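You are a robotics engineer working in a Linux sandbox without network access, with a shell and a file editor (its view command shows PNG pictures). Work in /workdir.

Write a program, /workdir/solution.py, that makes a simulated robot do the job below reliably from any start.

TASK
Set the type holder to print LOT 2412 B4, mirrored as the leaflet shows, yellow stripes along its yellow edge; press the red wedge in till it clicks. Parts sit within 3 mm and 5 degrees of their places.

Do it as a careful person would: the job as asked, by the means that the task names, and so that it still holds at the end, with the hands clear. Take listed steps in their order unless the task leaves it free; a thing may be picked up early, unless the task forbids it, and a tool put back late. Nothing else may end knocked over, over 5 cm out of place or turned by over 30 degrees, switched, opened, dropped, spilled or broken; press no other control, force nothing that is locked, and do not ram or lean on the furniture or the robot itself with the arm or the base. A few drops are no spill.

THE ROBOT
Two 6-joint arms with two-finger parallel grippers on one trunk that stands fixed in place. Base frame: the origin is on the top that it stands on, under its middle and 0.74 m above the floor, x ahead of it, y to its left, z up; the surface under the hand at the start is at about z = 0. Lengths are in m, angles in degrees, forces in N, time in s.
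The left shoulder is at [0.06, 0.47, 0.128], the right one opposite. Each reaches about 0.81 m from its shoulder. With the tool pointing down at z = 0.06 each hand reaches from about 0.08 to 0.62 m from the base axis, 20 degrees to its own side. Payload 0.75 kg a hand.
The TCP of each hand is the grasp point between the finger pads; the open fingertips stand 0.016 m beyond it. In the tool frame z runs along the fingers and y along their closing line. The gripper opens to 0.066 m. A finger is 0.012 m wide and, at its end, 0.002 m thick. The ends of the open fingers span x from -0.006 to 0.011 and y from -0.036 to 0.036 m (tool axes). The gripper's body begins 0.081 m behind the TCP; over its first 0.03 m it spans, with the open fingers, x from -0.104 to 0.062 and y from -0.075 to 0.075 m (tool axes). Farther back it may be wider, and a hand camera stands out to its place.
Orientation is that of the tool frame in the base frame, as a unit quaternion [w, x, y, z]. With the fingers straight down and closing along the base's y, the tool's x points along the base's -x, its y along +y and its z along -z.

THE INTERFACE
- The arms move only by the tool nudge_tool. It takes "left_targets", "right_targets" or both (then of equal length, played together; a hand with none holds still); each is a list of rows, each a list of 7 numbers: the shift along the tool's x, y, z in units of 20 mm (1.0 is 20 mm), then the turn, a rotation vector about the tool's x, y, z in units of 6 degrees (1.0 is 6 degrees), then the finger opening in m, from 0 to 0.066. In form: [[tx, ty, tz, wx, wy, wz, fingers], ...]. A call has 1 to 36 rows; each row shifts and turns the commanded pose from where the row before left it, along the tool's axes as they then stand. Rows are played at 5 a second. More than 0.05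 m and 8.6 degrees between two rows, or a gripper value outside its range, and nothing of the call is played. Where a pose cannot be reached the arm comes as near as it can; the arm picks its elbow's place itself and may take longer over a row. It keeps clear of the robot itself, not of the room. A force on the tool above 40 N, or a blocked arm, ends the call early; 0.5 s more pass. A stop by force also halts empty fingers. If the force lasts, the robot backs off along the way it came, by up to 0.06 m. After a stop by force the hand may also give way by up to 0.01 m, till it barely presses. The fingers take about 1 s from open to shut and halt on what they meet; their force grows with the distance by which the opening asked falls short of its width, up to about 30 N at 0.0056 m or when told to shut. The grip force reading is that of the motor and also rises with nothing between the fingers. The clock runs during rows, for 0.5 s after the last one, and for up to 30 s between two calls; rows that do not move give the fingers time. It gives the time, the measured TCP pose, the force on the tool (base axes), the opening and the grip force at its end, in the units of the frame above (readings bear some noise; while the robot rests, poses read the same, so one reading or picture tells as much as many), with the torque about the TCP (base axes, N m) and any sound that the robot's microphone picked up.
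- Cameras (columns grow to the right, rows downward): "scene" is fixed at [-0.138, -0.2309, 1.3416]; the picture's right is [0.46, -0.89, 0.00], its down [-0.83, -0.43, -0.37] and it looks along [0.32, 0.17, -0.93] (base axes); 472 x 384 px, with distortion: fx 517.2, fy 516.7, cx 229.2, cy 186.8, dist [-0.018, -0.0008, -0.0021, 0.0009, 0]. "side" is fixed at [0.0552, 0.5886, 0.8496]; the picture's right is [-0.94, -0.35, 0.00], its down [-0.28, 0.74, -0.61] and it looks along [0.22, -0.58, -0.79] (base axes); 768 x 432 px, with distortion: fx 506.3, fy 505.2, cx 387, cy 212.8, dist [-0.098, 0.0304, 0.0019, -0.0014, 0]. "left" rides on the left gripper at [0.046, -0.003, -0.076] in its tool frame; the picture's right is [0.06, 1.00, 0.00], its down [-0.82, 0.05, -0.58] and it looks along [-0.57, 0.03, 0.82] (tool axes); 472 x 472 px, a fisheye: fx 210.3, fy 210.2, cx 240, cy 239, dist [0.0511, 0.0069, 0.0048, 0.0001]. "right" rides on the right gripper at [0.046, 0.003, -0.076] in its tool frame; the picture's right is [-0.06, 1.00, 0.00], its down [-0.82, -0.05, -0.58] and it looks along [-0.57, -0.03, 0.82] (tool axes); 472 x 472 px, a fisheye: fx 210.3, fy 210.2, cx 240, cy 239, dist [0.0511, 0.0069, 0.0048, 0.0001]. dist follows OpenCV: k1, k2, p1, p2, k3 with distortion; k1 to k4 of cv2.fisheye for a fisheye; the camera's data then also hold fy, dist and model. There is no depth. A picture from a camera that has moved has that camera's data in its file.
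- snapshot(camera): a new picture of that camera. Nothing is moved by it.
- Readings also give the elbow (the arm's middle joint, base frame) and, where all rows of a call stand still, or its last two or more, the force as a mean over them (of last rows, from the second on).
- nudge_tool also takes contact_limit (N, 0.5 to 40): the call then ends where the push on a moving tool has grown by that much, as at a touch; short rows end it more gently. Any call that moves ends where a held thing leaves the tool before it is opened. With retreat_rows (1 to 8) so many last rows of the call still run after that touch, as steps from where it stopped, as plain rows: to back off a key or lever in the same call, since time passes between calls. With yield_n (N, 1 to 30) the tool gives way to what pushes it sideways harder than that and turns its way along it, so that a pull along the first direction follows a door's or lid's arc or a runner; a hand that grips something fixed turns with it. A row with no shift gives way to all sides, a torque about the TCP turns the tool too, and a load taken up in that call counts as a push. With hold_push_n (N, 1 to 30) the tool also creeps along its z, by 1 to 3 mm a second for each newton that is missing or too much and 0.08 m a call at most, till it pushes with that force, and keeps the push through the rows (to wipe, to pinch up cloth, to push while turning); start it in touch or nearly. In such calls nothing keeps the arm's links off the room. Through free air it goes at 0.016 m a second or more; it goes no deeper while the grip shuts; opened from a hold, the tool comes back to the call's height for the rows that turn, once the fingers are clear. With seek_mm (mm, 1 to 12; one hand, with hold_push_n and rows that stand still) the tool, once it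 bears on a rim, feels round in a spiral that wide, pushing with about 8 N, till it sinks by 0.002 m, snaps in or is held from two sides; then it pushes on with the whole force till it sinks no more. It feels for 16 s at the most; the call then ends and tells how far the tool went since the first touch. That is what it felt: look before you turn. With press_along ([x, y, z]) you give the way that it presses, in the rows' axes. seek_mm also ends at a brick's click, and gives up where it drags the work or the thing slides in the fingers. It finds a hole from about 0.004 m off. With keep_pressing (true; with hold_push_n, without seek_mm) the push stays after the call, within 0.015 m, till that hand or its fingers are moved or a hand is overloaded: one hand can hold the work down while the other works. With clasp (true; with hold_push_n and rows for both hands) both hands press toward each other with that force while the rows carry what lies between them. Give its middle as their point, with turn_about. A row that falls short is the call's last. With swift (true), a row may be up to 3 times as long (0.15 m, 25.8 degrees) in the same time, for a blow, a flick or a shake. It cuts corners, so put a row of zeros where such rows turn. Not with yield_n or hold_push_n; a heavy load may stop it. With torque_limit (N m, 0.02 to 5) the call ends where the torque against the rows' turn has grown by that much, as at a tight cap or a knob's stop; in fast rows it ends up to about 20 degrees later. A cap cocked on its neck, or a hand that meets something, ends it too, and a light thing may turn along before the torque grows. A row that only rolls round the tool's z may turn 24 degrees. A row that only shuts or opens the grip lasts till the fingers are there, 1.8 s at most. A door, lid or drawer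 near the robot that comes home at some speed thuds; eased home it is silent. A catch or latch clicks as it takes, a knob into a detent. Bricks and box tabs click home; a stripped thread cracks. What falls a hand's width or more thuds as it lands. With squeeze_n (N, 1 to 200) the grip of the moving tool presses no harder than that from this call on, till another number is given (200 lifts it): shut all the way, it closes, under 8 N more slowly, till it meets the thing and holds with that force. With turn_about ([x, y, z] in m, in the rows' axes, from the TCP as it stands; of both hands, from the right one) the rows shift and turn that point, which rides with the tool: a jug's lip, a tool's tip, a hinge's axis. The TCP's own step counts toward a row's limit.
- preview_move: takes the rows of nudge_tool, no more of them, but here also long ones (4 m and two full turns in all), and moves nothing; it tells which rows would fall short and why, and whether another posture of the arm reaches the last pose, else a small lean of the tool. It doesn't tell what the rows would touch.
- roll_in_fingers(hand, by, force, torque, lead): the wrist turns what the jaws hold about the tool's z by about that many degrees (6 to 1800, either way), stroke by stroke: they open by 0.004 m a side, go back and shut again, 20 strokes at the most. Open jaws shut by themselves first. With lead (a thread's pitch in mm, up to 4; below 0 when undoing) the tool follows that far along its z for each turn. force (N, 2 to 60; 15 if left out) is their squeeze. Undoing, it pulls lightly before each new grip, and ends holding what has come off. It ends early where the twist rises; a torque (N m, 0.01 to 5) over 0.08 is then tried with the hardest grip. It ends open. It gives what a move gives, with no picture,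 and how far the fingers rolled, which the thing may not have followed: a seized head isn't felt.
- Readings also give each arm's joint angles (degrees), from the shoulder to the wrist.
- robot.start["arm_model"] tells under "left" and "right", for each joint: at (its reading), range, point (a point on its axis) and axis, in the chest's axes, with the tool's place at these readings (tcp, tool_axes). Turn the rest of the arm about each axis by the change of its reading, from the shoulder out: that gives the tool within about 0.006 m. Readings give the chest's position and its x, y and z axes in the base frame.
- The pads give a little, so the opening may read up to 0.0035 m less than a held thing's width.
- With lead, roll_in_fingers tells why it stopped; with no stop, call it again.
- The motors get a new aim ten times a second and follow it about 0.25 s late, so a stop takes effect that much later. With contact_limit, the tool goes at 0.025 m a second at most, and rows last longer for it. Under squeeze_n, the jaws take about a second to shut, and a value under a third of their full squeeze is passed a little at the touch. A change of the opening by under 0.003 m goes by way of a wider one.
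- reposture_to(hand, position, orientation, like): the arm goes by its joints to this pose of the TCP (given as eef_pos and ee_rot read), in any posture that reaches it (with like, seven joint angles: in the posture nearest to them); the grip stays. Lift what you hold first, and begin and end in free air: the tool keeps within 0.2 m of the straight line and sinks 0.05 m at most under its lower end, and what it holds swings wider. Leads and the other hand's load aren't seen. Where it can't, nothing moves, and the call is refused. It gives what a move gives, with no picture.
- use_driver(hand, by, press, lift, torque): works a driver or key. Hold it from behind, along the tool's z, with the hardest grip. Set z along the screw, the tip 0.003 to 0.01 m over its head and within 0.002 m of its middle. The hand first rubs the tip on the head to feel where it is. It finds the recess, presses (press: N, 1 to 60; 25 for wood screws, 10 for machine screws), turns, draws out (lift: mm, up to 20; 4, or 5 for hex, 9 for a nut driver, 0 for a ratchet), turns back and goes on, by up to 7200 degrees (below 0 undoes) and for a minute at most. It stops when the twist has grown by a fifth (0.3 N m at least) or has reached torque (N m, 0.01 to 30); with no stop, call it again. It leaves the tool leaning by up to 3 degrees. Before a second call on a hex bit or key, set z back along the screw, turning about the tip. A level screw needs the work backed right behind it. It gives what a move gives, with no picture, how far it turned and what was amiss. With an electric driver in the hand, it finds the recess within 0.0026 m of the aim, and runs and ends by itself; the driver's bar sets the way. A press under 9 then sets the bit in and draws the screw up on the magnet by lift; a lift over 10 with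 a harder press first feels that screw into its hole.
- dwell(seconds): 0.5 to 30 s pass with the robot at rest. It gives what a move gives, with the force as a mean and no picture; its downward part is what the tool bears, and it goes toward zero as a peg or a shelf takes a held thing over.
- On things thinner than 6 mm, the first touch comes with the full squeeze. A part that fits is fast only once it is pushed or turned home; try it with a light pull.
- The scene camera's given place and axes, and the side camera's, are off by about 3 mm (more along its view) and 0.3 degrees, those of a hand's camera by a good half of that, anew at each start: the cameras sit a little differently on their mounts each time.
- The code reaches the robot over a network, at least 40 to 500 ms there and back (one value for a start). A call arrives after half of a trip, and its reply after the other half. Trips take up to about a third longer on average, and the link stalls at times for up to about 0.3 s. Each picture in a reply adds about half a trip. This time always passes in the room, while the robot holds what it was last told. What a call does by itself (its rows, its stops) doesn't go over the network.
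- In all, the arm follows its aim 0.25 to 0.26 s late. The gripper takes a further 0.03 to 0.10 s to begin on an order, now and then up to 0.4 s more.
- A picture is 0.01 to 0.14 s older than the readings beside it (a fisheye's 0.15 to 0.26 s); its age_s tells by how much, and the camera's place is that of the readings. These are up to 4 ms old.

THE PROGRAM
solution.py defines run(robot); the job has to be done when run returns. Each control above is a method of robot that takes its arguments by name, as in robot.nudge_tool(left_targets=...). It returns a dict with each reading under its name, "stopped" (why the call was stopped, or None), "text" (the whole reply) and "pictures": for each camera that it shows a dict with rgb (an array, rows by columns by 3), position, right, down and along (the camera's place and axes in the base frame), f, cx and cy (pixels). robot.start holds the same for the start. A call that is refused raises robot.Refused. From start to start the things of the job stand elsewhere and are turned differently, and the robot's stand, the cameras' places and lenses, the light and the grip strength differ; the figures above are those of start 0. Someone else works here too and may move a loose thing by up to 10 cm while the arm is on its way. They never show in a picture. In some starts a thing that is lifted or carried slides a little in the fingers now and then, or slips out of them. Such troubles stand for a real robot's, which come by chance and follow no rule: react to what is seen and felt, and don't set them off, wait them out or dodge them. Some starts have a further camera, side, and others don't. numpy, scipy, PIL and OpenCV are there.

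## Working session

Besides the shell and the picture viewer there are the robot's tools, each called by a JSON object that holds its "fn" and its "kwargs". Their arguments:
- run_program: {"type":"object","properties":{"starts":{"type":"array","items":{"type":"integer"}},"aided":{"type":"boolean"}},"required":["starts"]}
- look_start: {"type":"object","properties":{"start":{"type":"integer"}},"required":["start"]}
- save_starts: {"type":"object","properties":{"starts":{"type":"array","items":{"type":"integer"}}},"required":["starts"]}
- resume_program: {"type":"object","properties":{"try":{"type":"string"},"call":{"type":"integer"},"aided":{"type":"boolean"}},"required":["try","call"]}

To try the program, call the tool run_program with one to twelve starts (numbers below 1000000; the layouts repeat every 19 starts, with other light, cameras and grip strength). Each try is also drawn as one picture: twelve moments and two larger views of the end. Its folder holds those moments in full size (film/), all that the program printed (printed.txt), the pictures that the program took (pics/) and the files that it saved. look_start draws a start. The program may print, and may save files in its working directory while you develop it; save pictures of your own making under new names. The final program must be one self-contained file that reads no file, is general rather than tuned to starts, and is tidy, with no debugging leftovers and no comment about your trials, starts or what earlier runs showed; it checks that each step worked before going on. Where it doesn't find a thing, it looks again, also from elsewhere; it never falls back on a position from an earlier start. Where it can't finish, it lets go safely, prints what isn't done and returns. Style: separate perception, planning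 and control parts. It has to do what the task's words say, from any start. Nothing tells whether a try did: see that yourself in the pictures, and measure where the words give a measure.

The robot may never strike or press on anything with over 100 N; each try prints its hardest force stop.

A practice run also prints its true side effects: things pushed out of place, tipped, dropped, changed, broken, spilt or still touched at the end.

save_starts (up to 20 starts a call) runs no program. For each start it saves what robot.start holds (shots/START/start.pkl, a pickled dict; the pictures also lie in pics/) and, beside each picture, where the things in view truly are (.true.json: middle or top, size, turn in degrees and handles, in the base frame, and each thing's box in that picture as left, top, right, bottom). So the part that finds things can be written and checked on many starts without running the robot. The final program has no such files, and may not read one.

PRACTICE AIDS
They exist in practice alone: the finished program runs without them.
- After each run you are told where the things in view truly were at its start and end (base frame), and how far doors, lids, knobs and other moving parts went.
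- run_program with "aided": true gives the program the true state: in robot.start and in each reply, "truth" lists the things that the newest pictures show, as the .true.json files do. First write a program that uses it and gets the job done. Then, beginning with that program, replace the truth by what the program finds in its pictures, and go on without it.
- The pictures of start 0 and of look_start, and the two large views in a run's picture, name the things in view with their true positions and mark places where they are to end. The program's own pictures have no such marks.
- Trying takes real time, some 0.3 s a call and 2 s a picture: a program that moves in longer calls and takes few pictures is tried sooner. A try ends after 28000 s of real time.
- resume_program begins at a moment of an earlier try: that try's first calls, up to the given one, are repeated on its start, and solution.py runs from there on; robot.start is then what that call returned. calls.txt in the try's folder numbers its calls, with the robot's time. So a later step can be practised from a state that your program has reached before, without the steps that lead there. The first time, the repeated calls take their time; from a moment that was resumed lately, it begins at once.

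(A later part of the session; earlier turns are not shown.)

```bash
cd /workdir; cat src/e_find.py
```

```text
# ---------------------------------------------------------------- perception: finding things

TABLE = span((-60, -580, -1000), (640, 580, 1000))
SIGHT = 0.33


def blobs(view, screens):
    """Places that are darker, yellower or redder than the ground round them, with the kinds that could lie there."""
    cell = 2.5 * MM
    tints, known, points = view.flatten(np.r_[view.eye[:2], 0.012], 130, cell, screens)
    rays = points - view.eye
    distance = np.linalg.norm(rays, axis=-1)
    known &= (distance < SIGHT) & (-rays[..., 2] > 0.6 * distance) & TABLE.holds(points)
    if known.sum() < 200:
        return []
    light = brightness(tints)
    cues = np.dstack([np.log(light / 25) / 2.5, 0.2 + 0.6 * tints[..., 1:] / light[..., None]])
    cues[~known] = np.median(cues[known], 0)
    ground = cv2.medianBlur(np.clip(cues * 255, 0, 255).astype(np.uint8), 25) / np.float32(255)
    lighter, yellower, redder = np.moveaxis((cues - ground) * np.float32([2.5, 1 / 0.6, 1 / 0.6]) * known[..., None], -1, 0)
    dark = cv2.morphologyEx(np.clip(-lighter, 0, 0.8), cv2.MORPH_CLOSE, np.ones((5, 5)))
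    odd = np.dstack([(dark + np.clip(lighter, 0, 0.4)) / 0.15,
                     (np.clip(yellower, 0, 0.5) + 0.3 * np.clip(lighter, 0, 0.3)) / 0.07, np.clip(redder, 0, 0.8) / 0.15])
    odd = cv2.GaussianBlur(odd, (0, 0), 2.2) - cv2.GaussianBlur(odd, (0, 0), 8) * 0.7
    most = odd.max(-1)
    known &= -rays[..., 2] > 0.7 * distance
    rows, columns = np.nonzero((most == cv2.dilate(most, np.ones((13, 13)))) & (most > 1) & known)
    order = np.argsort(-most[rows, columns])[:30]
    return [(points[row, column], [kind for kind, cue in zip(FORMS, odd[row, column]) if cue > 0.6])
            for row, column in zip(rows[order], columns[order])]


def placing_doubt(view, point, across=6 * MM, height=2.5 * MM):
    """How far a thing that rests near this point may be off its guessed pose."""
    shift, angle = view.doubt
    height = np.linalg.norm([height, shift, angle * np.linalg.norm((point - view.eye)[:2])])
    return np.array([across, across, height, angle + 0.3 * DEG, angle + 0.3 * DEG, 12 * DEG])


def mottle(face):
    """How many times brighter a face's light parts are than its dark ones."""
    dark, light = np.percentile(face[:, 0], [15, 90])
    return light / dark


def identify(view, sighting, screens):
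    """Checks a fitted form's colours and reads its glyph. Sets its merit, which is zero for a false find."""
    form = sighting.form
    faces, ground = face_colours(view, form, sighting.pose)
    if 2 not in faces or len(ground) < 3 or sighting.shown < 0.6 or sighting.support < 0.4:
        return
    light, yellow, red = np.array([np.median(face, 0) for face in faces.values()]).T
    ground = np.percentile(ground, 65, 0)
    even = mottle(faces[2]) < (1.8 if form.rest == "end" else 1.35)
    if form.kind == "wedge":
        genuine = even and (red > np.maximum(yellow, ground[RED] + 0.15)).all()
    elif form.kind == "space":
        golden = (yellow > ground[YELLOW] + 0.12) & (yellow > 1.3 * red)
        glaring = light > 1.1 * ground[0]
        genuine = even and (golden | glaring).all() and (golden.any() or sighting.weakest > 0.6) and sighting.weakest > 0.3
    elif form.directed:
        face = sighting.pose @ frame(None, 2 * form.middle)
        reading = read_face(view, face, screens=screens)
        genuine = reading is not None and reading[0].max() > 0.7 and striped(view, face)
        sighting.reading = reading[0] if genuine else None
    else:
        bluer = yellow[-1] < ground[YELLOW] - 0.05
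        genuine = even and light[-1] < (0.95 if bluer else 0.75) * ground[0] and (bluer or yellow[-1] < 0.12) and sighting.weakest > 0.2
        slant = unit(view.eye - form.box(sighting.pose).pose[:3, 3]) @ sighting.pose[:3, 0]
        if form.rest != "down" and 0 in faces and abs(slant) > 0.45:
            sighting.faced = True
            if (mottle(faces[0]) > 1.45) != (slant > 0):
                sighting.turn_round()
    if genuine:
        sighting.merit = sighting.support + {"upright": 0.08, "side": 0, "end": -0.06, "down": -0.06}[form.rest]
        sighting.merit += 0 if sighting.reading is None else sighting.reading.max() - 0.6


def striped(view, face):
    """Whether a type's face is yellower at its foot than at its head."""
    points = np.array([[(x, y, 0) for x in (-4, 0, 4)] for y in (STRIPE_Y, 3, 9)]) * MM
    tints = view.sample(view.pixels(apply(face, points)))
    yellow = (tints[..., YELLOW] / brightness(tints)).mean(1)
    return yellow[0] > yellow[1:].mean() + 0.04


def confirm(view, form, guess, screens):
    """The piece of this form that the picture shows near a guessed pose, or None."""
    sighting = fit_edges(view, form, guess, placing_doubt(view, guess[:3, 3]), screens=screens)
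    if sighting is not None:
        identify(view, sighting, screens)
    return sighting if sighting is not None and sighting.merit > 0 else None


def track(view, form, pose, screens):
    """A known piece where it is expected, or None. Clear edges will do where glare or the fingers spoil the rest."""
    wide = round(4 * MM * view.focal[0] / np.linalg.norm(pose[:3, 3] - view.eye))
    found = []
    for reach in [3] + [wide] * (wide > 3):
        sighting = fit_edges(view, form, pose, placing_doubt(view, pose[:3, 3]), reach, screens)
        if sighting is not None:
            identify(view, sighting, screens)
            if not sighting.merit and sighting.distance < 0.17 and sighting.support > 0.6 and sighting.weakest > 0.25:
                sighting.merit = sighting.support
            found.append(sighting)
            if sighting.merit > 0.75 and sighting.weakest > 0.4:
                break
    return max((item for item in found if item.merit > 0), key=lambda item: item.merit, default=None)


def examine(view, point, kinds, screens=(), level=1 * MM):
    """The piece of one of these kinds that best explains the picture at a point, or None."""
    foot = view.eye + (point - view.eye) * (view.eye[2] - level - 0.011) / (view.eye[2] - point[2])
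    foot[2] = level
    found = []
    for score, guess in coarse_faces(view, foot, 17 * MM) if "type" in kinds else ():
        found.append(confirm(view, FORMS["type"][0], guess, screens) if score > 0.5 else None)
    if not any(sighting and sighting.reading.max() > 0.85 for sighting in found):
        forms = [form for kind in kinds for form in FORMS[kind]]
        guesses = sorted(zip(coarse_poses(view, forms, foot, 12 * MM, 1.25 * MM, screens), forms), key=lambda item: -item[0][0])
        for rank, ((score, guess), form) in enumerate(guesses):
            if score > 0.3 and (rank < 3 or form.rest == "upright"):
                found += [confirm(view, form, guess @ flat_frame(0, 0, 0, yaw), screens) for yaw in (0, np.pi)[:1 + form.directed]]
    best = max(filter(None, found), key=lambda item: item.merit, default=None)
    return best if best and best.shown > 0.85 and best.merit > 0.6 else None


def find_pieces(view, screens=(), tracked=()):
    """All loose pieces that the picture shows, given some that were found where they were expected."""
    settled = [sighting.form.box(sighting.pose) for sighting in tracked if sighting.merit > 0.95]
    found = [examine(view, point, kinds, screens) for point, kinds in blobs(view, screens)
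             if not any(box.hides(view.eye, point, 5 * MM) for box in settled)]
    kept = []
    for sighting in sorted(filter(None, found + list(tracked)), key=lambda item: -item.merit):
        if all(apart(sighting.pose, other.pose) > 0.016 for other in kept):
            kept.append(sighting)
    return kept


def plainly_shown(view, box, screens):
    """Whether a piece in this box could hardly be overlooked."""
    ray = box.pose[:3, 3] - view.eye
    distance = np.linalg.norm(ray)
    return distance < 0.29 and -ray[2] > 0.75 * distance and view.shows(box.corners(), None, screens).all()


def find_load(view, form, seen, mount, screens):
    """The piece between the fingers, which may have slid or swung from where it was last seen; or None."""
    axes = np.abs((mount @ seen)[:3, :3].T)
    doubt = np.r_[axes @ [0.4, 1, 0.2] * MM, axes @ [0.3, 0.7, 0.5] * DEG]
    return fit_edges(view, form, view.pose @ seen, doubt, 3, screens)


def check_slot(view, label, pose, screens):
    """Whether the named piece stands upright near this pose in the holder (None if hidden), and its shift along the row."""
    form = upright_form(label)
    face = pose @ frame(None, 2 * form.middle)
    top = apply(face, np.array(list(itertools.product((-0.2, 0, 0.2), (-0.3, 0, 0.3), [0]))) * form.size)
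    ray = view.eye - face[:3, 3]
    if ray[2] < 0.65 * np.linalg.norm(ray) or not view.shows(top, None, screens).all():
        return None, 0
    if form.kind == "type":
        reading = read_face(view, face, (3.5, 1))
        if reading is None:
            return None, 0
        glyph = GLYPHS.index(label)
        score, shift = reading[0][glyph], reading[1][glyph]
        right = score > max(0.7, reading[0].max() - 0.03) and striped(view, face @ frame(None, shift))
        return right, shift[0] * right
    tints = view.sample(view.pixels(top))
    yellow, red = np.median(tints[:, 1:] / brightness(tints)[:, None], 0)
    return (red > 0.5 if form.kind == "wedge" else yellow > 0.12 or np.median(brightness(tints)) > 230), 0


def holder_boxes(pose):
    return [span((-103, -26.5, 0), (103, 26.5, 22)).placed(pose), span((-10, 26, 0), (10, 102, 22)).placed(pose)]


def row_boxes(pose, row):
    """The boxes of the pieces in a holder; `row` holds their labels and their places along it."""
    return [upright_form(label).box(pose @ frame(None, (x, 0, FLOOR))) for label, x in row]


def coarse_holder(view, screens):
    """The pose at which a bluish block with a yellow stripe and a dark handle best matches the picture."""
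    cell = 4 * MM
    tints, known, points = view.flatten(np.r_[view.eye[:2], 0.022], 150, cell / 2, screens)
    known &= TABLE.holds(points)
    if known.sum() < 1000:
        return None
    light = brightness(tints)
    yellow = tints[..., YELLOW] / light
    cues = [np.clip((np.median(yellow[known]) - yellow) / 0.12, -0.5, 1), np.clip(np.log(np.median(light[known]) / light), 0, 0.6),
            np.clip(cv2.morphologyEx(yellow, cv2.MORPH_TOPHAT, np.ones((5, 5))) / 0.2, 0, 1)]
    cues = [cv2.blur(np.float32(cue * known), (2, 2))[::2, ::2] for cue in cues]
    grid = np.dstack(np.meshgrid(*[np.arange(-31, 32) * cell / MM] * 2))
    parts = (100, -19, 26), (116, -40, 40), (8, 45, 100), (26, 45, 100), (88, -25, -17.5), (88, -34, -8)
    best = -np.inf, None
    for yaw in np.arange(72) * 5 * DEG:
        x, y = np.moveaxis(grid @ turn(Z * yaw)[:2, :2], -1, 0)
        masks = [np.float32((np.abs(x) < half) & (y > near) & (y < far)) for half, near, far in parts]
        score = sum(cv2.filter2D(cue, -1, inner / inner.sum() - (outer - inner) / (outer - inner).sum(), borderType=cv2.BORDER_CONSTANT)
                    for cue, inner, outer in zip(cues, masks[::2], masks[1::2]))
        if score.max() > best[0]:
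            row, column = np.unravel_index(score.argmax(), score.shape)
            best = score.max(), flat_frame(*points[2 * row, 2 * column, :2], 0, yaw)
    return best[1] if best[0] > 0.55 else None


def lengthwise(view, pose, row):
    """How far the holder is from a pose along its length, by its ends, its handle and the glyphs set in it."""
    ends, shifts, score = HOLDER_ENDS, np.arange(-60, 61) * MM, []
    for shift in shifts:
        there = pose @ frame(None, X * shift)
        index, tint = ends.edges_from(apply(inverse(there), view.eye))
        points = apply(there, ends.points[index] + 1e-4 * np.stack([0 * ends.out[index], ends.along[index], ends.out[index]]))
        pixels, along, out = view.pixels(points)
        normals = unit(along - pixels)[:, ::-1] * (1, -1)
        normals *= np.sign((normals * (out - pixels)).sum(1))[:, None]
        miss, strength = edge_offsets(view, pixels, normals, tint, 2)
        shown = view.shows(points[0], pixels, row_boxes(there, row[:1] + row[-1:]))
        score.append((shown * np.where(tint == YELLOW, 2, 1) * (strength * np.exp(-0.5 * (miss / 1.3) ** 2) - 0.25)).sum())
    steps = np.arange(-160, 161)
    points = apply(pose, np.stack(np.meshgrid(steps, 11.7 - np.arange(20), [35.5]), -1)[:, :, 0] * MM)
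    light = -view.sample(view.pixels(points))[..., DARK]
    shown = np.convolve(view.shows(points).mean(0), np.ones(14) / 14, "valid") > 0.8
    for label, x in row:
        if label in GLYPHS:
            face = cv2.GaussianBlur(np.float32(FACES[..., GLYPHS.index(label)]), (0, 0), 0.8)
            match = cv2.matchTemplate(light, face, cv2.TM_CCOEFF_NORMED)[0]
            score += 10 * np.interp((shifts + x) / MM, steps[:-13] + 6.5, np.maximum(match - 0.6, 0) * shown, 0, 0)
    return shifts[np.argmax(score - np.minimum(np.abs(shifts) / (5 * MM), 1.5 + np.abs(shifts) / 0.04))]


def fit_holder(view, guess, off, row):
    """The holder as fitted from a guess that is `off` (m) at the most sideways, or None."""
    doubt = placing_doubt(view, guess[:3, 3], off, 0.3 * MM)
    doubt[5] = off / 0.1
    first = np.clip((off + view.doubt[0]) * view.focal[0] / np.linalg.norm(view.eye - guess[:3, 3] - 2 * HOLDER.middle), 3, 12)
    sides = fit_edges(view, HOLDER_SIDES, guess, doubt, first, row_boxes(guess, row))
    if sides is None or sides.support < 0.3:
        return None
    guess = sides.pose @ frame(None, X * lengthwise(view, sides.pose, row))
    sighting = fit_edges(view, HOLDER, guess, doubt, min(first, 4), row_boxes(guess, row))
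    return sighting if sighting and sighting.support > 0.45 and sighting.marked > 0.45 and sighting.weakest > 0.15 else None


def find_holder(view, expected, row):
    """The holder where it is expected, or else wherever the picture shows it; or None."""
    for off in () if expected is None else (2.5 * MM, 7 * MM):
        sighting = fit_holder(view, expected, off, row)
        if sighting is not None:
            return sighting
    guess = coarse_holder(view, ())
    sighting = None if guess is None else fit_holder(view, guess, 7 * MM, row)
    return sighting if sighting and sighting.shown > 0.5 else None


def leaflet_boxes(pose):
    """The leaning board, and the stand behind it."""
    return [span((-210, 0, -4), (210, 303, 0)).placed(pose @ LEAFLET_FACE), span((-200, 90, 0), (200, 195, 150)).placed(pose)]


def find_leaflet(views, around, back, steps):
    """Score and pose (middle of its foot) of the leaflet, searched for up to `back` before and behind a pose."""
    def ink(light, known):
        mean = cv2.GaussianBlur(light * known, (0, 0), 3) / (cv2.GaussianBlur(known, (0, 0), 3) + 1e-3)
        return np.tanh((mean - light) / (0.25 * mean + 1e-3)) * known

    cell = 7.5 * MM
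    pattern = cv2.resize(1 - 0.18 * LEAFLET_PRINT, None, fx=2, fy=2)
    pattern = ink(pattern, np.ones_like(pattern))
    aside = int(2.5 * back / cell)
    grid = np.stack(np.meshgrid(np.arange(-27.5 - aside, 28 + aside), np.arange(39.5, 0, -1), [0.0]), -1)[:, :, 0] * cell
    best = 0, None
    for y, yaw in itertools.product(np.linspace(-back, back, steps[0]), np.linspace(-2, 2, steps[1]) * back):
        pose = around @ flat_frame(0, y, 0, yaw)
        points = apply(pose @ LEAFLET_FACE, grid)
        strip = 0
        for view in views:
            pixels = view.pixels(points)
            strip = strip + ink(brightness(view.sample(pixels)), np.float32(view.shows(points, pixels)))
        score = cv2.matchTemplate(strip, pattern, cv2.TM_CCORR_NORMED)[0]
        if score.max() > best[0]:
            best = score.max(), pose @ frame(None, X * (score.argmax() - aside) * cell)
    return best


def find_trays(views, screens):
    """Boxes round the large patches that are more orange than the table."""
    cell, middle = 3 * MM, np.array([0.29, 0, 0.008])
    total, count = 0, 1e-6
    for view in views:
        tints, known, points = view.flatten(middle, 190, cell, screens)
        distance = np.linalg.norm(points - view.eye, axis=-1)
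        known &= TABLE.holds(points) & (distance < 0.5)
        if known.any():
            orange = tints[..., 1:].sum(-1) / brightness(tints)
            weight = known / distance ** 3
            total, count = total + weight * (orange - np.percentile(orange[known], 35)), count + weight
    orange = np.float32(total / count)
    mask = np.uint8(orange > max(0.05, 0.45 * np.percentile(orange[count > 1], 96)))
    mask = cv2.morphologyEx(cv2.morphologyEx(mask, cv2.MORPH_CLOSE, np.ones((3, 3))), cv2.MORPH_OPEN, np.ones((7, 7)))
    trays = []
    for contour in cv2.findContours(mask, cv2.RETR_EXTERNAL, cv2.CHAIN_APPROX_SIMPLE)[0]:
        centre, size, angle = cv2.minAreaRect(contour)
        if min(size) * cell > 0.08:
            pose = flat_frame(*middle[:2] + (np.array(centre) - 190) * cell, 0.005, angle * DEG)
            trays.append(Box(pose, np.r_[(np.array(size) + 1) * cell / 2, 0.005]))
    return trays
```

```bash
cd /workdir; cat src/g_world.py src/h_plan.py
```

```text
# ---------------------------------------------------------------- perception: the state of the table

ROW = ["L", "O", "T", "space", "2", "4", "1", "2", "space", "B", "4", "wedge"]
WIDTHS = np.array([10 if label == "space" else 16 for label in ROW]) * MM
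SLOTS = 91 * MM - np.cumsum(WIDTHS) + WIDTHS / 2

POLE = [span((-20, -20, 0), (20, 20, 900))] + [span((-45, -19, 0), (45, 19, 60)).placed(flat_frame(0, 0, 0, k * np.pi / 4)) for k in range(4)]
ARM_FEET = [span((60 - half, y - half, 0), (60 + half, y + half, top)) for y in (-470, 470) for half, top in ((92, 12), (50, 170))]
WALL = span((695, -900, 0), (900, 900, 900))
CORNERS = [span((x, 290 * side, 0), (900, 900 * side, top)) for x, top in ((565, 90), (600, 140)) for side in (-1, 1)]
GROUND = np.array([(x, y, 0.01) for x in np.arange(0, 0.57, 0.02) for y in np.arange(-0.56, 0.57, 0.02)])


@dataclass(eq=False)
class Load:
    """A piece in the fingers. `seen` is its pose to the hand's camera."""
    thing: Thing
    seen: np.ndarray
    visible: bool = False


class World:
    """What the pictures tell of the table, the holder and the row that stands in it."""

    def __init__(self, start, models):
        self.calibration = Calibration(models)
        scene = start["pictures"]["scene"]
        self.leaflet_score, self.leaflet = find_leaflet([View(scene, camera_frame(scene))], flat_frame(0.47, 0, 0, -90 * DEG), 0.12, (37, 9))
        self.holder, self.pieces, self.trays, self.views = None, [], [], []
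        self.row, self.traces = [], {}
        self.unseen = np.ones(len(GROUND))

    def fixtures(self):
        return leaflet_boxes(self.leaflet @ frame(None, -8 * MM * Y)) + POLE + ARM_FEET + [WALL]

    def contents(self):
        return list(zip(ROW, self.row))

    def holder_boxes(self):
        return [] if self.holder is None else holder_boxes(self.holder.latest) + row_boxes(self.holder.latest, self.contents())

    def entry(self, gap):
        """Where along the channel the next piece would stand, a gap away from the row."""
        return SLOTS[len(self.row)] - gap + min(0, self.row[-1] - SLOTS[len(self.row) - 1] if self.row else 0)

    def add_to_row(self, x):
        """Notes a new piece, which has pushed the others along."""
        self.row.append(x)
        shortfall = np.minimum(np.array(self.row) - SLOTS[:len(self.row)], 0)
        self.row = list(SLOTS[:len(self.row)] + np.maximum.accumulate(shortfall[::-1])[::-1])

    def labelled(self, label):
        return [thing for thing in self.pieces if thing.label == label]

    def missing(self):
        wanted = ROW[len(self.row):]
        return [label for k, label in enumerate(wanted) if wanted[:k + 1].count(label) > len(self.labelled(label))]

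    def suspect(self, point):
        """Marks the ground round a point as the first to be searched, the nearer the sooner."""
        distance = np.linalg.norm((GROUND - point)[:, :2], axis=1)
        self.unseen = np.where(distance < 0.14, 10 + 100 * (distance < 0.04), np.minimum(self.unseen, 1))

    def forget(self, thing):
        self.pieces.remove(thing)
        self.traces[thing.label] = thing.latest[:3, 3]

    def loosen_holder(self):
        """Allows for the holder having shifted a little."""
        pose = self.holder.latest
        self.holder = Thing(HOLDER, pose, pose, np.array([3 * MM, 3 * MM, 0.05 * MM, 2 * DEG]), pose)

    def take_in(self, model, joints, width, load, picture):
        """Adds a hand camera's picture to the map and the calibration, and returns it as a view."""
        look = Look(model, joints)
        view = View(picture, look.camera(), self.calibration.doubt(look))
        if load is not None:
            sighting = find_load(view, load.thing.form, load.seen, model.camera_mount(), self.holder_boxes()[:1])
            load.visible = sighting is not None
            load.seen = inverse(view.pose) @ sighting.pose if sighting else load.seen
            view.load = load.thing.form.box(load.seen)
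        view.screens, view.fingers = self.fixtures(), finger_outline(model.camera_mount(), width)
        pairs = []
        for note in self.note_holder, self.note_pieces:
            pairs += note(look, view)
            if len(pairs) > len(look.ties):
                self.adjust(look, view, pairs)
        model.mend = view.pose @ inverse(model.camera(joints)[0])
        self.note_ground(view)
        return view

    def adjust(self, look, view, pairs):
        """Corrects the view's pose and the things' places by the sightings paired with them."""
        for thing, sighting in pairs[len(look.ties):]:
            self.calibration.tie(look, thing, sighting)
        self.calibration.solve(2 if view.doubt[1] < 0.5 * DEG else 4)
        view.pose, view.doubt = look.camera(), self.calibration.doubt(look)
        for thing in filter(None, self.pieces + [self.holder]):
            thing.latest = thing.pose
        for thing, sighting in pairs:
            thing.latest = levelled(sighting, view.pose, thing.pose)

    def note_holder(self, look, view):
        known = self.holder is not None and self.holder.misses == 0
        if known:
            points = apply(self.holder.latest, HOLDER.points)
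            shown = np.mean(view.shows(points) & (np.linalg.norm(points - view.eye, axis=1) < 0.4))
            if shown < 0.3:
                return []
        expected = None if self.holder is None else self.holder.latest
        sighting = find_holder(view, expected, self.contents())
        if sighting is None:
            if known and shown > 0.45:
                self.holder.misses += 1
            return []
        if self.holder is None or not self.calibration.agrees(look, self.holder, sighting):
            self.holder = Thing.at(sighting, 0, 0.05 * MM)
            self.holder.misses = 3
        whole = view.shows(apply(sighting.pose, HOLDER.points)).mean() > 0.7
        self.holder.misses, self.holder.view = 0 if whole else max(self.holder.misses - 1, 0), view
        return [(self.holder, sighting)]

    def note_pieces(self, look, view):
        screens = self.holder_boxes()
        plain = [thing for thing in self.pieces if plainly_shown(view, thing.box, screens)]
        tracked = [track(view, thing.form, thing.latest, screens) for thing in self.pieces
                   if np.linalg.norm(thing.latest[:3, 3] - view.eye) < SIGHT and view.shows(thing.box.corners()).mean() > 0.6]
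        pairs = []
        for sighting in find_pieces(view, screens, list(filter(None, tracked))):
            thing = min(self.pieces, key=lambda thing: apart(thing.latest, sighting.pose), default=None)
            if thing is None or apart(thing.latest, sighting.pose) > 0.016 + view.doubt[0]:
                thing = None
            elif thing in dict(pairs):
                continue
            elif not self.same(look, thing, sighting):
                telling = thing in plain or sighting.faced > thing.faced and sighting.form is thing.form
                if not telling and sighting.merit / sighting.distance < 0.8 * thing.clarity:
                    continue
                self.pieces.remove(thing)
                thing = None
            if thing is None:
                thing = Thing.at(sighting, 2 * MM, 2.5 * MM)
                self.pieces.append(thing)
            thing.note(sighting, view)
            pairs.append((thing, sighting))
        for thing in plain:
            if thing.view is not view and thing in self.pieces:
                thing.misses += 1 + (np.linalg.norm(thing.latest[:3, 3] - view.eye) < 0.19)
                if thing.misses > 1:
                    self.forget(thing)
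        return pairs

    def same(self, look, thing, sighting):
        """Whether a sighting shows this thing as it stood. Turns the sighting round to match where its ends look alike."""
        if sighting.form is not thing.form:
            return False
        if not sighting.form.directed and not sighting.faced and sighting.pose[:3, 0] @ thing.latest[:3, 0] < 0:
            sighting.turn_round()
        return sighting.pose[:3, 0] @ thing.latest[:3, 0] > 0.9 and self.calibration.agrees(look, thing, sighting)

    def note_ground(self, view):
        rays = GROUND - view.eye
        distance = np.linalg.norm(rays, axis=1)
        framed = np.all([view.frames(GROUND + 0.02 * way) for way in (X, -X, Y, -Y)], 0)
        self.unseen[framed & view.shows(GROUND) & (distance < 0.31) & (-rays[:, 2] > 0.78 * distance)] = 0
        self.unseen[np.any([box.holds(GROUND, 5 * MM) for box in self.fixtures()], 0)] = 0
        self.views = self.views[-24:] + [view]

    def note_furniture(self):
        """Finds the trays and the leaflet in the pictures so far, from their corrected poses."""
        views = [view for view in self.views if view.doubt[1] < 0.6 * DEG]
        if views:
            self.trays = find_trays(views, self.holder_boxes())
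            for view in views:
                view.screens = POLE
            score, pose = find_leaflet(views, self.leaflet, *((0.02, (13, 5)) if self.leaflet_score > 0.3 else (0.12, (37, 9))))
            if score > 0.3:
                self.leaflet_score, self.leaflet = score, pose

    def read_row(self, view):
        """Updates the places of the row's pieces. Tells for each whether it stands right, or None if it does not show."""
        holder = self.holder.latest
        boxes, verdicts = row_boxes(holder, self.contents()), []
        for index, (label, x) in enumerate(self.contents()):
            screens = boxes[:index] + boxes[index + 1:]
            verdict, shift = check_slot(view, label, holder @ frame(None, (x, 0, FLOOR)), screens)
            self.row[index] = x + shift
            verdicts.append(verdict)
        return verdicts


# ---------------------------------------------------------------- planning

DOWN = np.diag([-1.0, 1.0, -1.0])
TRAVEL = 0.085
SIDE_GAP = 4 * MM
TABLE_TOP = span((-300, -900, -100), (900, 900, 0))
HAND_BODY = [span((-108, -79, -115), (66, 79, -77)), span((-139, -39, -165), (-60, 39, -107)),
             span((-58, -58, -240), (58, 58, -111)), span((22, -24, -100), (74, 24, -66))]
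FINGER = [((-1.5, 0, 12), (9, 4, 15.5)), ((-3.5, 0, 7), (10, 6.5, 12)), ((-7, 0, -2), (11, 10.5, 7)),
          ((-13, 0, -18), (13, 18, -2)), ((-21, 0, -40), (16, 28, -18)), ((-32, 0, -81), (22, 43, -40))]


def hand_boxes(opening):
    aside = Y * opening / 2 / MM
    return HAND_BODY + [span((low + aside) * (1, side, 1), (high + aside) * (1, side, 1)) for low, high in FINGER for side in (-1, 1)]


def raised(pose):
    return moved(pose, Z * max(TRAVEL - pose[2, 3], 0))


@dataclass
class Grip:
    """The tool's pose in a piece's frame, the finger opening before it shuts, and how awkward it is."""
    tool: np.ndarray
    width: float
    opening: float
    cost: float


def grip_on(form, yaw, pitch, aside=0.0, spare=14 * MM):
    """A grip from above, closing along the form's y at yaw 0. A positive pitch leans the hand along the turned x."""
    tips = {"type": 11, "space": 10, "wedge": 14}[form.kind] * MM if form.rest == "upright" else max(3.5 * MM, form.size[2] / 2 - 4 * MM)
    pad = np.array([aside, 0, tips + 3.5 * MM * np.cos(pitch) + 5 * MM * abs(np.sin(pitch))])
    rotation = turn(Z * yaw) @ turn(Y * pitch) @ DOWN
    width = abs(rotation[:, 1] @ form.size) + 0.4 * MM
    return Grip(frame(rotation, pad - rotation @ PAD), width, width + spare, abs(pitch) / (12 * DEG) + (spare < 12 * MM))


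@dataclass
class Transfer:
    """One pick and place. `goal` is the piece's pose on the table, or with `slotted` its turn in the holder."""
    model: Kinematics
    thing: Thing
    grip: Grip
    goal: np.ndarray
    slotted: bool
    cost: float


def cheapest(options, cost=lambda option: option.cost):
    best = min(options, key=cost, default=None)
    return best if best is not None and cost(best) < np.inf else None


class Planner:
    """Chooses grips, places, viewpoints and routes that keep the arm clear of everything known."""

    def __init__(self, world, models):
        self.world, self.models, self.failures = world, models, []

    def obstacles(self, without=None, holder=True):
        rims = [Box(tray.pose @ frame(None, sign * axis * (tray.half - 3 * MM)), np.where(axis, 4 * MM, tray.half))
                for tray in self.world.trays for axis in (X, Y) for sign in (-1, 1)]
        pieces = [thing.box for thing in self.world.pieces if thing is not without]
        fixtures = [Box(box.pose, box.half + 4 * MM) for box in self.world.fixtures()]
        return [TABLE_TOP] + fixtures + rims + pieces + (self.world.holder_boxes() if holder else [])

    @staticmethod
    def clearance(model, joints, boxes, obstacles):
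        """The least gap between the obstacles and the forearm or the boxes that ride on the tool."""
        pose = model.pose(joints)
        elbow, wrist = model.elbow(joints), apply(pose, -model.HAND * Z)
        along = unit(wrist - elbow)
        level = unit(np.cross(Z, along))
        forearm = Box(frame(np.array([along, level, np.cross(along, level)]).T, (elbow + wrist) / 2), np.array([0.15, 0.04, 0.04]))
        return gaps([box.placed(pose) for box in boxes] + [forearm], obstacles).min()

    def misgiving(self, model, *postures):
        """The cost of postures near which this arm has failed before."""
        return 4 * sum(failed is model and np.abs(postures - joints).max(1).min() < 8 * DEG for failed, joints in self.failures)

    def stance(self, model, pose, opening, obstacles):
        """The cost of going straight down to a tool pose; infinite where that cannot be done."""
        high = model.joints_for(raised(pose))
        low = None if high is None else model.joints_for(pose)
        if low is None or np.abs(high - low).max() > 35 * DEG:
            return np.inf
        gap = self.clearance(model, low, hand_boxes(opening), obstacles)
        if gap < 1 * MM:
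            return np.inf
        intrusion = max(0, -self.clearance(model, low, hand_boxes(opening), CORNERS)) if pose[0, 3] > 0.4 else 0
        stretch = np.linalg.norm(apply(raised(pose), -model.HAND * Z) - model.shoulder)
        tight = max(0, 6 - gap / MM) / 2 + intrusion / (4 * MM)
        return tight + max(0, stretch - 0.575) / 0.012 + 2 * (abs(low[5]) > 163 * DEG) + self.misgiving(model, low, high)

    def slot_pose(self, x, y=0.0, z=FLOOR):
        return self.world.holder.latest @ frame(None, (x, y, z))

    def slot_grips(self, form):
        """The ways of holding a piece in which an arm can set it into the next slot: (cost, model, grip, turn)."""
        obstacles, options = self.obstacles(holder=False), []
        for model, yaw, pitch in itertools.product(self.models, (0, np.pi), np.radians([0, -12, 12, -24, 24])):
            grip = grip_on(form, yaw, pitch, -2 * MM * (form.kind == "space"))
            cost = max(self.stance(model, self.slot_pose(self.world.entry(gap)) @ grip.tool, grip.opening, obstacles) for gap in (0, SIDE_GAP))
            for turned in (IDENTITY, flat_frame(0, 0, 0, np.pi))[:2 - form.directed] if cost < np.inf else ():
                held = replace(grip, tool=turned @ grip.tool)
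                options.append((cost + grip.cost + 0.7 * (yaw == 0), model, held, turned))
        return sorted(options, key=lambda option: option[0])

    def direct(self, thing, pose, slot_grips):
        """The best way to take an upright piece from a pose straight to its slot, or None."""
        obstacles, best = self.obstacles(thing), None
        for cost, model, grip, turned in slot_grips:
            for narrowing in (0, 6 * MM) if best is None or cost < best.cost else ():
                total = cost + narrowing / (4 * MM) + self.stance(model, pose @ grip.tool, grip.opening - narrowing, obstacles)
                if total < (np.inf if best is None else best.cost):
                    best = Transfer(model, thing, replace(grip, opening=grip.opening - narrowing), turned, True, total)
        return best

    def picks(self, thing, pose, yaws, pitches):
        """The grips in which an arm can pick a piece up, best first: (cost, model, grip)."""
        obstacles, options = self.obstacles(thing), []
        for model, yaw, pitch, spare in itertools.product(self.models, yaws, pitches, (14 * MM, 8 * MM)):
            grip = grip_on(thing.form, yaw, pitch, 0, spare)
            options.append((grip.cost + self.stance(model, pose @ grip.tool, grip.opening, obstacles), model, grip))
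        return sorted((option for option in options if option[0] < np.inf), key=lambda option: option[0])

    def free_spots(self, thing, near):
        """Places on the bare table with room round them, the nearest to a point first."""
        spots = np.array([(x, y, 0) for x in np.arange(0.1, 0.46, 0.02) for y in np.arange(-0.4, 0.41, 0.02)])
        discs = [Box(frame(None, spot + 0.015 * Z), np.array([0.02, 0.02, 0.005])) for spot in spots]
        room = gaps(discs, self.obstacles(thing)[1:] + [Box(tray.pose, tray.half + 0.02 * Z) for tray in self.world.trays]).min(1)
        cost = np.linalg.norm((spots - near)[:, :2], axis=1) + 4 * np.maximum(0.035 - room, 0)
        cost += 0.15 * np.array([self.world.unseen[np.linalg.norm((GROUND - spot)[:, :2], axis=1) < 0.03].max() > 0 for spot in spots])
        chosen = []
        for index in np.argsort(cost):
            if room[index] > 0.012 and all(np.linalg.norm(spots[index] - spot) > 0.035 for spot in chosen):
                chosen.append(spots[index])
        return chosen[:40]

    def set_down(self, thing, picks, near, sequel, tilt=IDENTITY):
        """The best way to put a piece on the table, tilted so, where the cost `sequel(pose)` of what follows is finite."""
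        obstacles, best = self.obstacles(thing), None
        tilt = moved(tilt, -apply(tilt, thing.form.middle) * (1, 1, 0))
        tilt = moved(tilt, -Z * thing.form.box(tilt).corners()[:, 2].min())
        for rank, spot in enumerate(self.free_spots(thing, near) if picks else ()):
            if best is not None and (rank > 5 or best.cost < picks[0][0] + 0.3 * rank + 1):
                break
            for yaw in np.arange(12) * 30 * DEG:
                pose = flat_frame(*spot, yaw)
                ways = [Transfer(model, thing, grip, pose @ tilt, False, cost + self.stance(model, pose @ tilt @ grip.tool, grip.opening, obstacles))
                        for cost, model, grip in picks[:3]]
                way = cheapest(ways)
                if way is not None and (best is None or way.cost + 0.3 * rank < best.cost):
                    way.cost += 0.3 * rank + sequel(pose)
                    best = cheapest(filter(None, [best, way]))
        return best

    def rolls(self, thing, pose):
        """The picks from which a lying piece can be tipped onto its next face, with the hand leaning to its top."""
        return [option for yaw in (0, np.pi) for option in self.picks(thing, pose, [yaw], np.radians([45, 34]) * np.cos(yaw))]

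    def next_transfer(self, thing):
        """The next pick and place that brings a piece nearer to its slot, or None."""
        form, pose = thing.form, thing.latest
        slot_grips = self.slot_grips(FORMS[form.kind][0])
        if not slot_grips:
            return None
        middle = np.array([0.27, 0.08 * np.sign(slot_grips[0][1].shoulder[1]), 0])

        def slot_cost(spot):
            transfer = self.direct(thing, spot, slot_grips[:6])
            return np.inf if transfer is None else transfer.cost

        def roll_cost(spot):
            return min((cost for cost, _, _ in self.rolls(thing, spot)), default=np.inf)

        if form.rest == "upright":
            options, sequel = [self.direct(thing, pose, slot_grips)], slot_cost
        else:
            options, sequel = [], roll_cost
            for cost, model, grip in sorted(self.rolls(thing, pose), key=lambda option: option[0]):
                for angle in (79, 68) if not any(options) else ():
                    near = (pose[:3, 3] + model.shoulder * (1, 1, 0) + 0.35 * unit(middle - model.shoulder * (1, 1, 0))) / 2
                    options.append(self.set_down(thing, [(cost + (79 - angle) / 5, model, grip)], near, lambda spot: 0, frame(turn(-Y * angle * DEG))))
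        best = cheapest(filter(None, options))
        if best is None or best.cost > (4.5 if form.rest == "upright" else 9):
            picks = self.picks(thing, pose, np.arange(4) * np.pi / 2, np.radians([0, -12, 12, -24, 24, -34, 34, 44]))
            relay = self.set_down(thing, picks, middle, sequel)
            if relay is not None and (best is None or relay.cost + 2.5 < best.cost):
                return relay
        return best

    def viewpoint(self, models, point, aim, appeal=lambda camera: 0, boxes=hand_boxes(0.066)):
        """The model and joints that put a point at `aim` in the tool frame, from a side not yet looked from; or None."""
        obstacles, options = self.obstacles() + CORNERS, []
        for model, yaw, lean in itertools.product(models, np.arange(12) * 30 * DEG, np.radians([0, 14, 28])):
            rotation = turn(unit(np.cross(point - model.shoulder, Z)) * lean) @ turn(Z * yaw) @ DOWN
            pose = frame(rotation, point - rotation @ aim)
            joints = model.joints_for(pose) if pose[2, 3] > TRAVEL - 0.01 else None
            if joints is not None:
                camera = pose @ model.mount
                steps = np.array([difference(view.pose, camera) for view in self.world.views] + [np.ones(6)])
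                familiar = np.exp(-((steps / np.repeat([0.08, 50 * DEG], 3)) ** 2).sum(1)).sum()
                options.append((2 * familiar + lean + 0.25 * abs(joints[5]) + self.misgiving(model, joints) - appeal(camera), model, joints))
        for _, model, joints in sorted(options, key=lambda option: option[0]):
            if self.clearance(model, joints, boxes, obstacles) > 0.02:
                return model, joints
        return None

    def search_view(self, model, wanted):
        """Joints from which most of the wanted ground (weights) shows, and the point aimed at. The joints may be None."""
        weights = np.exp(-((GROUND[:, None] - GROUND[wanted > 0]) ** 2).sum(-1) / 0.12 ** 2) @ wanted[wanted > 0]
        point = GROUND[np.argmax(weights * (wanted > 0))]

        def coverage(camera):
            x, y, z = apply(model.mount @ inverse(camera), GROUND).T - model.mount[:3, 3:]
            return 3 * wanted[(np.abs(x) < 0.4 * z) & (np.abs(y) < 0.75 * z)].sum() / weights.max()

        choice = self.viewpoint([model], point, np.array([0.046, 0, 0.15]), coverage)
        return choice and choice[1], point

    def parking(self, model):
        return model.joints_for(frame(DOWN, model.shoulder * (1, 1, 0) + (0.27, 0, 0.17)))

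    def route(self, model, start, goal, boxes):
        """Joint angles to pass through on the way to a goal, or None. A detour backs away, swings over and comes in."""
        obstacles, tucked = self.obstacles() + CORNERS, model.joints_for(frame(DOWN, model.shoulder * (1, 1, 0) + (0.29, 0, 0.12)))
        least = min(self.clearance(model, joints, boxes, obstacles) for joints in (start, goal)) - 2 * MM

        def free(a, b):
            shares = sorted(np.linspace(0, 1, int(np.abs(b - a).max() / (4 * DEG)) + 2), key=lambda share: abs(share - 0.5))
            return all(self.clearance(model, a + (b - a) * share, boxes, obstacles) >= min(margin, least) for share in shares)

        def exits(joints):
            shifts = [turn(Z * angle) @ (reach, 0, 0.02) for angle in np.arange(6) * 60 * DEG for reach in (0.07, 0.14)]
            stops = [np.r_[joints[0], tucked[1:5], joints[5]]] + [model.joints_for(moved(model.pose(joints), shift)) for shift in shifts]
            return [joints] + [stop for stop in stops if stop is not None and abs(stop[5] - joints[5]) < 1 and free(joints, stop)]

        for margin in 12 * MM, 6 * MM:
            if free(start, goal):
                return [goal]
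            ways = [np.array([start, first, last, goal]) for first, last in itertools.product(exits(start), exits(goal))]
            for way in sorted(ways, key=lambda way: np.abs(np.diff(way[:, :3], axis=0)).sum()):
                if free(way[1], way[2]):
                    return [stop for before, stop in zip(way, way[1:]) if (stop != before).any()]
        return None
```

```bash
cd /workdir; cat src/i_arm.py; sed -n 1,200p src/j_job.py
```

```text
# ---------------------------------------------------------------- control: one arm

class Arm:
    """Drives one arm in joint space and makes up for the way its soft joints trail their command."""

    LAG = np.array([0.12, 0.9, 0.42, 0.25, 0.22, 0.15]) * DEG
    STIFFNESS = np.array([150.0, 265.0, 250.0, 100.0, 100.0, 30.0])

    def __init__(self, robot, hand):
        self.robot, self.hand = robot, hand
        self.model = Kinematics(robot.start, hand)
        self.lag, self.bias, self.way = self.LAG.copy(), np.zeros(6), np.zeros(6)
        self.opening, self.clicks = 0.066, 0
        self.read(robot.start)
        self.command = self.joints.copy()

    def read(self, reply):
        w, x, y, z = reply[self.hand + "_ee_rot"]
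        pose = frame(Rotation.from_quat([x, y, z, w]).as_matrix(), reply[self.hand + "_eef_pos"])
        coarse = np.radians(reply[self.hand + "_joint angles"])[[0, 1, 3, 4, 5, 6]]
        fine = self.model.nominal_joints(pose, coarse)
        self.joints = coarse if fine is None else fine
        self.width = reply[self.hand + "_width"]
        self.force = np.array(reply[self.hand + "_ft_force"])
        self.clicks += "snap" in str(reply.get("heard"))
        self.reply = reply

    @property
    def pose(self):
        return self.model.pose(self.joints)

    def play(self, commands):
        """Sends commanded joint angles as rows. Returns whether all of them were played."""
        for first in range(0, len(commands), 36):
            part = commands[first:first + 36]
            poses = [self.model.nominal(joints) for joints in [self.command] + part]
            steps = [difference(a, b) for a, b in zip(poses, poses[1:])]
            rows = [(step[:3] / 0.02).tolist() + (step[3:] / (6 * DEG)).tolist() + [self.opening] for step in steps]
            self.read(self.robot.nudge_tool(**{self.hand + "_targets": rows}))
            self.command = part[-1]
            if self.reply["stopped"]:
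                self.command, self.way = self.joints + self.bias, np.zeros(6)
                return False
        return True

    def between(self, start, end, stride):
        """Commands on the joint-space line from start to end, at most `stride` apart."""
        count = 1
        while True:
            commands = [start + (end - start) * (i / count) for i in range(count + 1)]
            poses = [self.model.nominal(joints) for joints in commands]
            steps = np.array([difference(a, b) for a, b in zip(poses, poses[1:])])
            excess = max(np.linalg.norm(steps[:, :3], axis=1).max() / stride,
                         np.linalg.norm(steps[:, 3:], axis=1).max() / (8.3 * DEG))
            if excess <= 1:
                return commands[1:]
            count = max(count + 1, int(count * excess))

    def settle(self):
        """Puts half of the standing offset down to the command having drifted from its reckoning."""
        self.command, self.bias = self.command - self.bias / 2, self.bias / 2

    def follow(self, route, free=True, rest=1):
        """Moves through (joints, stride) legs. In free air, the end shows how far each joint trails."""
        commands, command, joints, before = [], self.command, self.joints, self.way.copy()
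        start = joints
        for goal, stride in route:
            way = np.where(np.abs(goal - joints) > 0.06 * DEG, np.sign(goal - joints), 0)
            taken_up = command + np.abs(way) * (way - self.way) * self.lag
            end = np.where(way != 0, goal + self.bias + way * self.lag, command)
            if np.abs(taken_up - command).max() > 0.1 * DEG:
                commands += self.between(command, taken_up, 0.045)
            commands += self.between(taken_up, end, stride)
            command, start, joints, self.way = end, joints, goal, np.where(way != 0, way, self.way)
        if not self.play(commands + [command] * rest):
            return False
        if free:
            surprise = np.where(way != 0, command - self.joints - self.bias - way * self.lag, 0)
            turned = (way * before < 0) & (np.abs(joints - start).max() < 12 * DEG) & (len(route) == 1)
            lag = np.clip(self.lag + 0.25 * turned * way * surprise, 0.4 * self.LAG, 1.8 * self.LAG)
            self.bias += surprise - way * (lag - self.lag)
            self.lag = lag
        return True

    def bear(self, force):
        """Changes the force that the tool puts on what it touches, without steering it aside."""
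        change = self.model.jacobian(self.joints)[:3].T @ force / self.STIFFNESS
        end = self.command + change
        return self.play(self.between(self.command, end, 0.004) + [end])

    def set_fingers(self, opening, rows=1):
        self.opening = float(opening)
        return self.play([self.command] * rows)


# ---------------------------------------------------------------- control: the job

class Setback(Exception):
    """A step did not work. The job goes on from what can be seen."""


class Unfinished(Exception):
    """The job cannot go on."""


class Job:
    SETBACKS = 30

    def __init__(self, robot):
        self.robot = robot
        arms = [Arm(robot, hand) for hand in ("left", "right")]
        self.arms = {arm.model: arm for arm in arms}
        self.world = World(robot.start, list(self.arms))
        self.planner = Planner(self.world, list(self.arms))
        self.active, self.load, self.surveyed, self.locked = None, None, False, False
        self.calibrated, self.inspected = [], []
        for arm in arms:
            self.world.take_in(arm.model, arm.joints, arm.width, None, robot.start["pictures"][arm.hand])

    # moving and looking

    def look(self):
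        arm = self.active
        picture = self.robot.snapshot(camera=arm.hand)["pictures"][arm.hand]
        return self.world.take_in(arm.model, arm.joints, arm.width, self.load, picture)

    @property
    def seat(self):
        """Pose of the held piece in the tool frame."""
        return self.active.model.camera_mount() @ self.load.seen

    def tool_boxes(self):
        return hand_boxes(self.active.width) + ([self.load.thing.form.box(self.seat)] if self.load else [])

    def follow(self, route, free=True):
        arm = self.active
        played = arm.follow(route, free)
        if self.load and arm.width < 5 * MM:
            self.world.traces[self.load.thing.label] = arm.pose[:3, 3]
            self.load = None
            raise Setback("the piece has left the fingers")
        if not played or free and np.linalg.norm(difference(arm.model.pose(route[-1][0]), arm.pose)[:3]) > 0.025:
            self.planner.failures.append((arm.model, route[-1][0]))
            raise Setback(f"the {arm.hand} arm did not get there ({arm.reply['stopped']})")

    def glide(self, pose, stride=5 * MM, free=True):
        """A short move of the tool."""
        joints = self.active.model.joints_for(pose)
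        if joints is None or np.abs(joints - self.active.joints).max() > 40 * DEG:
            self.planner.failures.append((self.active.model, self.active.joints))
            raise Setback("a pose is out of reach")
        self.follow([(joints, stride)], free)

    def rise(self):
        """Takes the tool straight up to where it can travel, drawing it in a little if that is out of reach."""
        arm = self.active
        pose = raised(arm.pose)
        if pose[2, 3] > arm.pose[2, 3] + 8 * MM:
            inward = unit((arm.model.shoulder - pose[:3, 3]) * (1, 1, 0))
            poses = [moved(pose, inward * shift) for shift in (0, 0.005, 0.015, 0.04)]
            self.glide(next((pose for pose in poses if arm.model.joints_for(pose) is not None), pose), 12 * MM)

    def travel(self, model, joints):
        """Takes an arm through free air to these joint angles, after parking the other one."""
        for other in self.arms if self.active is None or self.active.model is not model else ():
            if other is not model and np.abs(self.arms[other].joints - self.planner.parking(other)).max() > 15 * DEG:
                self.active = self.arms[other]
                self.travel(other, self.planner.parking(other))
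        self.active = arm = self.arms[model]
        self.rise()
        route = None if joints is None else self.planner.route(model, arm.joints, joints, self.tool_boxes())
        if route is None:
            self.planner.failures += [(model, joints)] * (joints is not None)
            raise Setback("no free way there")
        arm.settle()
        self.follow([(stop, 0.03 if self.load else 0.04) for stop in route])

    def approach(self, model, pose, height):
        """Brings the tool to a height over a pose, from above."""
        self.travel(model, model.joints_for(raised(pose)))
        self.glide(moved(pose, Z * height), 8 * MM)

    def view(self, point, aim, appeal=lambda camera: 0, models=None):
        """Looks at a point from a new side."""
        if self.load:
            choice = self.planner.viewpoint([self.active.model], point, aim, appeal, self.tool_boxes())
        else:
            choice = self.planner.viewpoint(models or list(self.arms), point, aim, appeal)
        if choice is None:
            return None
        self.travel(*choice)
        return self.look()

    # finding things

    def search(self, model):
        """Looks at the most promising ground on this arm's side that is still to be searched."""
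        joints, point = self.planner.search_view(model, self.world.unseen * (GROUND[:, 1] * model.shoulder[1] > -0.02))
        if joints is not None:
            self.travel(model, joints)
            self.look()
        self.world.unseen[np.linalg.norm(GROUND - point, axis=1) < 0.03] = 0

    def calibrate(self, model):
        """Shows the holder to an arm's camera from several sides, once it has been found."""
        if self.world.holder is not None and model not in self.calibrated:
            for aim in (0.03, 0, 0.15), (0.06, 0.05, 0.12), (0.02, -0.04, 0.1):
                self.view(self.world.holder.latest[:3, 3], np.array(aim), models=[model])
            self.calibrated.append(model)

    def survey(self):
        """Calibrates the arms and searches the table till all things are found."""
        world = self.world
        for model in self.arms:
            self.calibrate(model)
            for _ in range(14):
                if world.unseen[GROUND[:, 1] * model.shoulder[1] > 0].sum() > 25 and (world.missing() or world.holder is None):
                    self.search(model)
                    self.calibrate(model)
        self.find_holder()
        for model in self.arms:
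            self.calibrate(model)
        world.note_furniture()
        self.surveyed = True

    def search_on(self):
        world = self.world
        if not world.unseen.any():
            world.unseen[:] = 1
        side = GROUND[np.argmax(world.unseen), 1] + 1e-6
        self.search(next(model for model in self.arms if model.shoulder[1] * side > 0))

    def find_holder(self):
        for attempt in range(14):
            holder = self.world.holder
            if holder is not None and holder.misses == 0:
                return
            if holder is not None and attempt < 3:
                self.view(holder.latest[:3, 3], np.array([0.046, 0, 0.19]))
            elif not self.load:
                self.search_on()
        raise (Setback if self.load else Unfinished)("the holder is not to be found")

    def inspect(self, thing):
        """Looks closely at a piece; at a lying one from the sides to which its face may be turned."""
        point = thing.box.pose[:3, 3]
        self.inspected.append(point)
        if thing.form.rest in ("side", "end"):
            self.view(point, np.array([-0.05, 0, 0.075]), lambda camera: 6 * abs(unit(camera[:3, 3] - point) @ thing.latest[:3, 0]))
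        else:
            self.view(point, np.array([0.02, 0, 0.08]))

    def inspections(self, thing):
        return sum(bool(thing.box.holds(point, 0.01)) for point in self.inspected)

    def find_piece(self, label):
        """The pieces that bear this label, or else a type that must be turned over to be read."""
        world = self.world
        for _ in range(60):
            if world.labelled(label):
                world.unseen[world.unseen > 1] = 0
                return world.labelled(label)
            unread = sorted(world.labelled(None), key=lambda thing: -thing.clarity) if label in GLYPHS else []
            unsure = [thing for thing in world.pieces if thing.reading is not None and label in GLYPHS and not self.inspections(thing)
                      and thing.reading[GLYPHS.index(label)] > 0.8 * thing.reading.max()]
            if unread and self.inspections(unread[0]) < (1 if unread[0].faced or unread[0].form.rest == "down" else 4):
                self.inspect(unread[0])
            elif unread:
                return unread[:1]
            elif label in world.traces or None in world.traces:
                world.suspect(world.traces.pop(label if label in world.traces else None))
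            elif unsure and world.unseen.max() <= 1:
                self.inspect(unsure[0])
            else:
                self.search_on()
        raise Unfinished(f"no '{label}' is to be found")

    # handling a piece

    def pick(self, transfer):
        """Grips a piece and lifts it. Returns False if a close look calls for a new plan."""
        world, thing, grip, model = self.world, transfer.thing, transfer.grip, transfer.model
        label, arm = thing.label, self.arms[model]

        def as_planned():
            view = self.look()
            if thing.view is not view and thing in world.pieces and view.shows(thing.box.corners()).mean() > 0.5:
                thing.misses += 1
            return thing in world.pieces and thing.label == label and \
                self.planner.stance(model, thing.latest @ grip.tool, grip.opening, self.planner.obstacles(thing)) < np.inf

        arm.opening = grip.opening
        self.approach(model, thing.latest @ grip.tool, 0.024)
```

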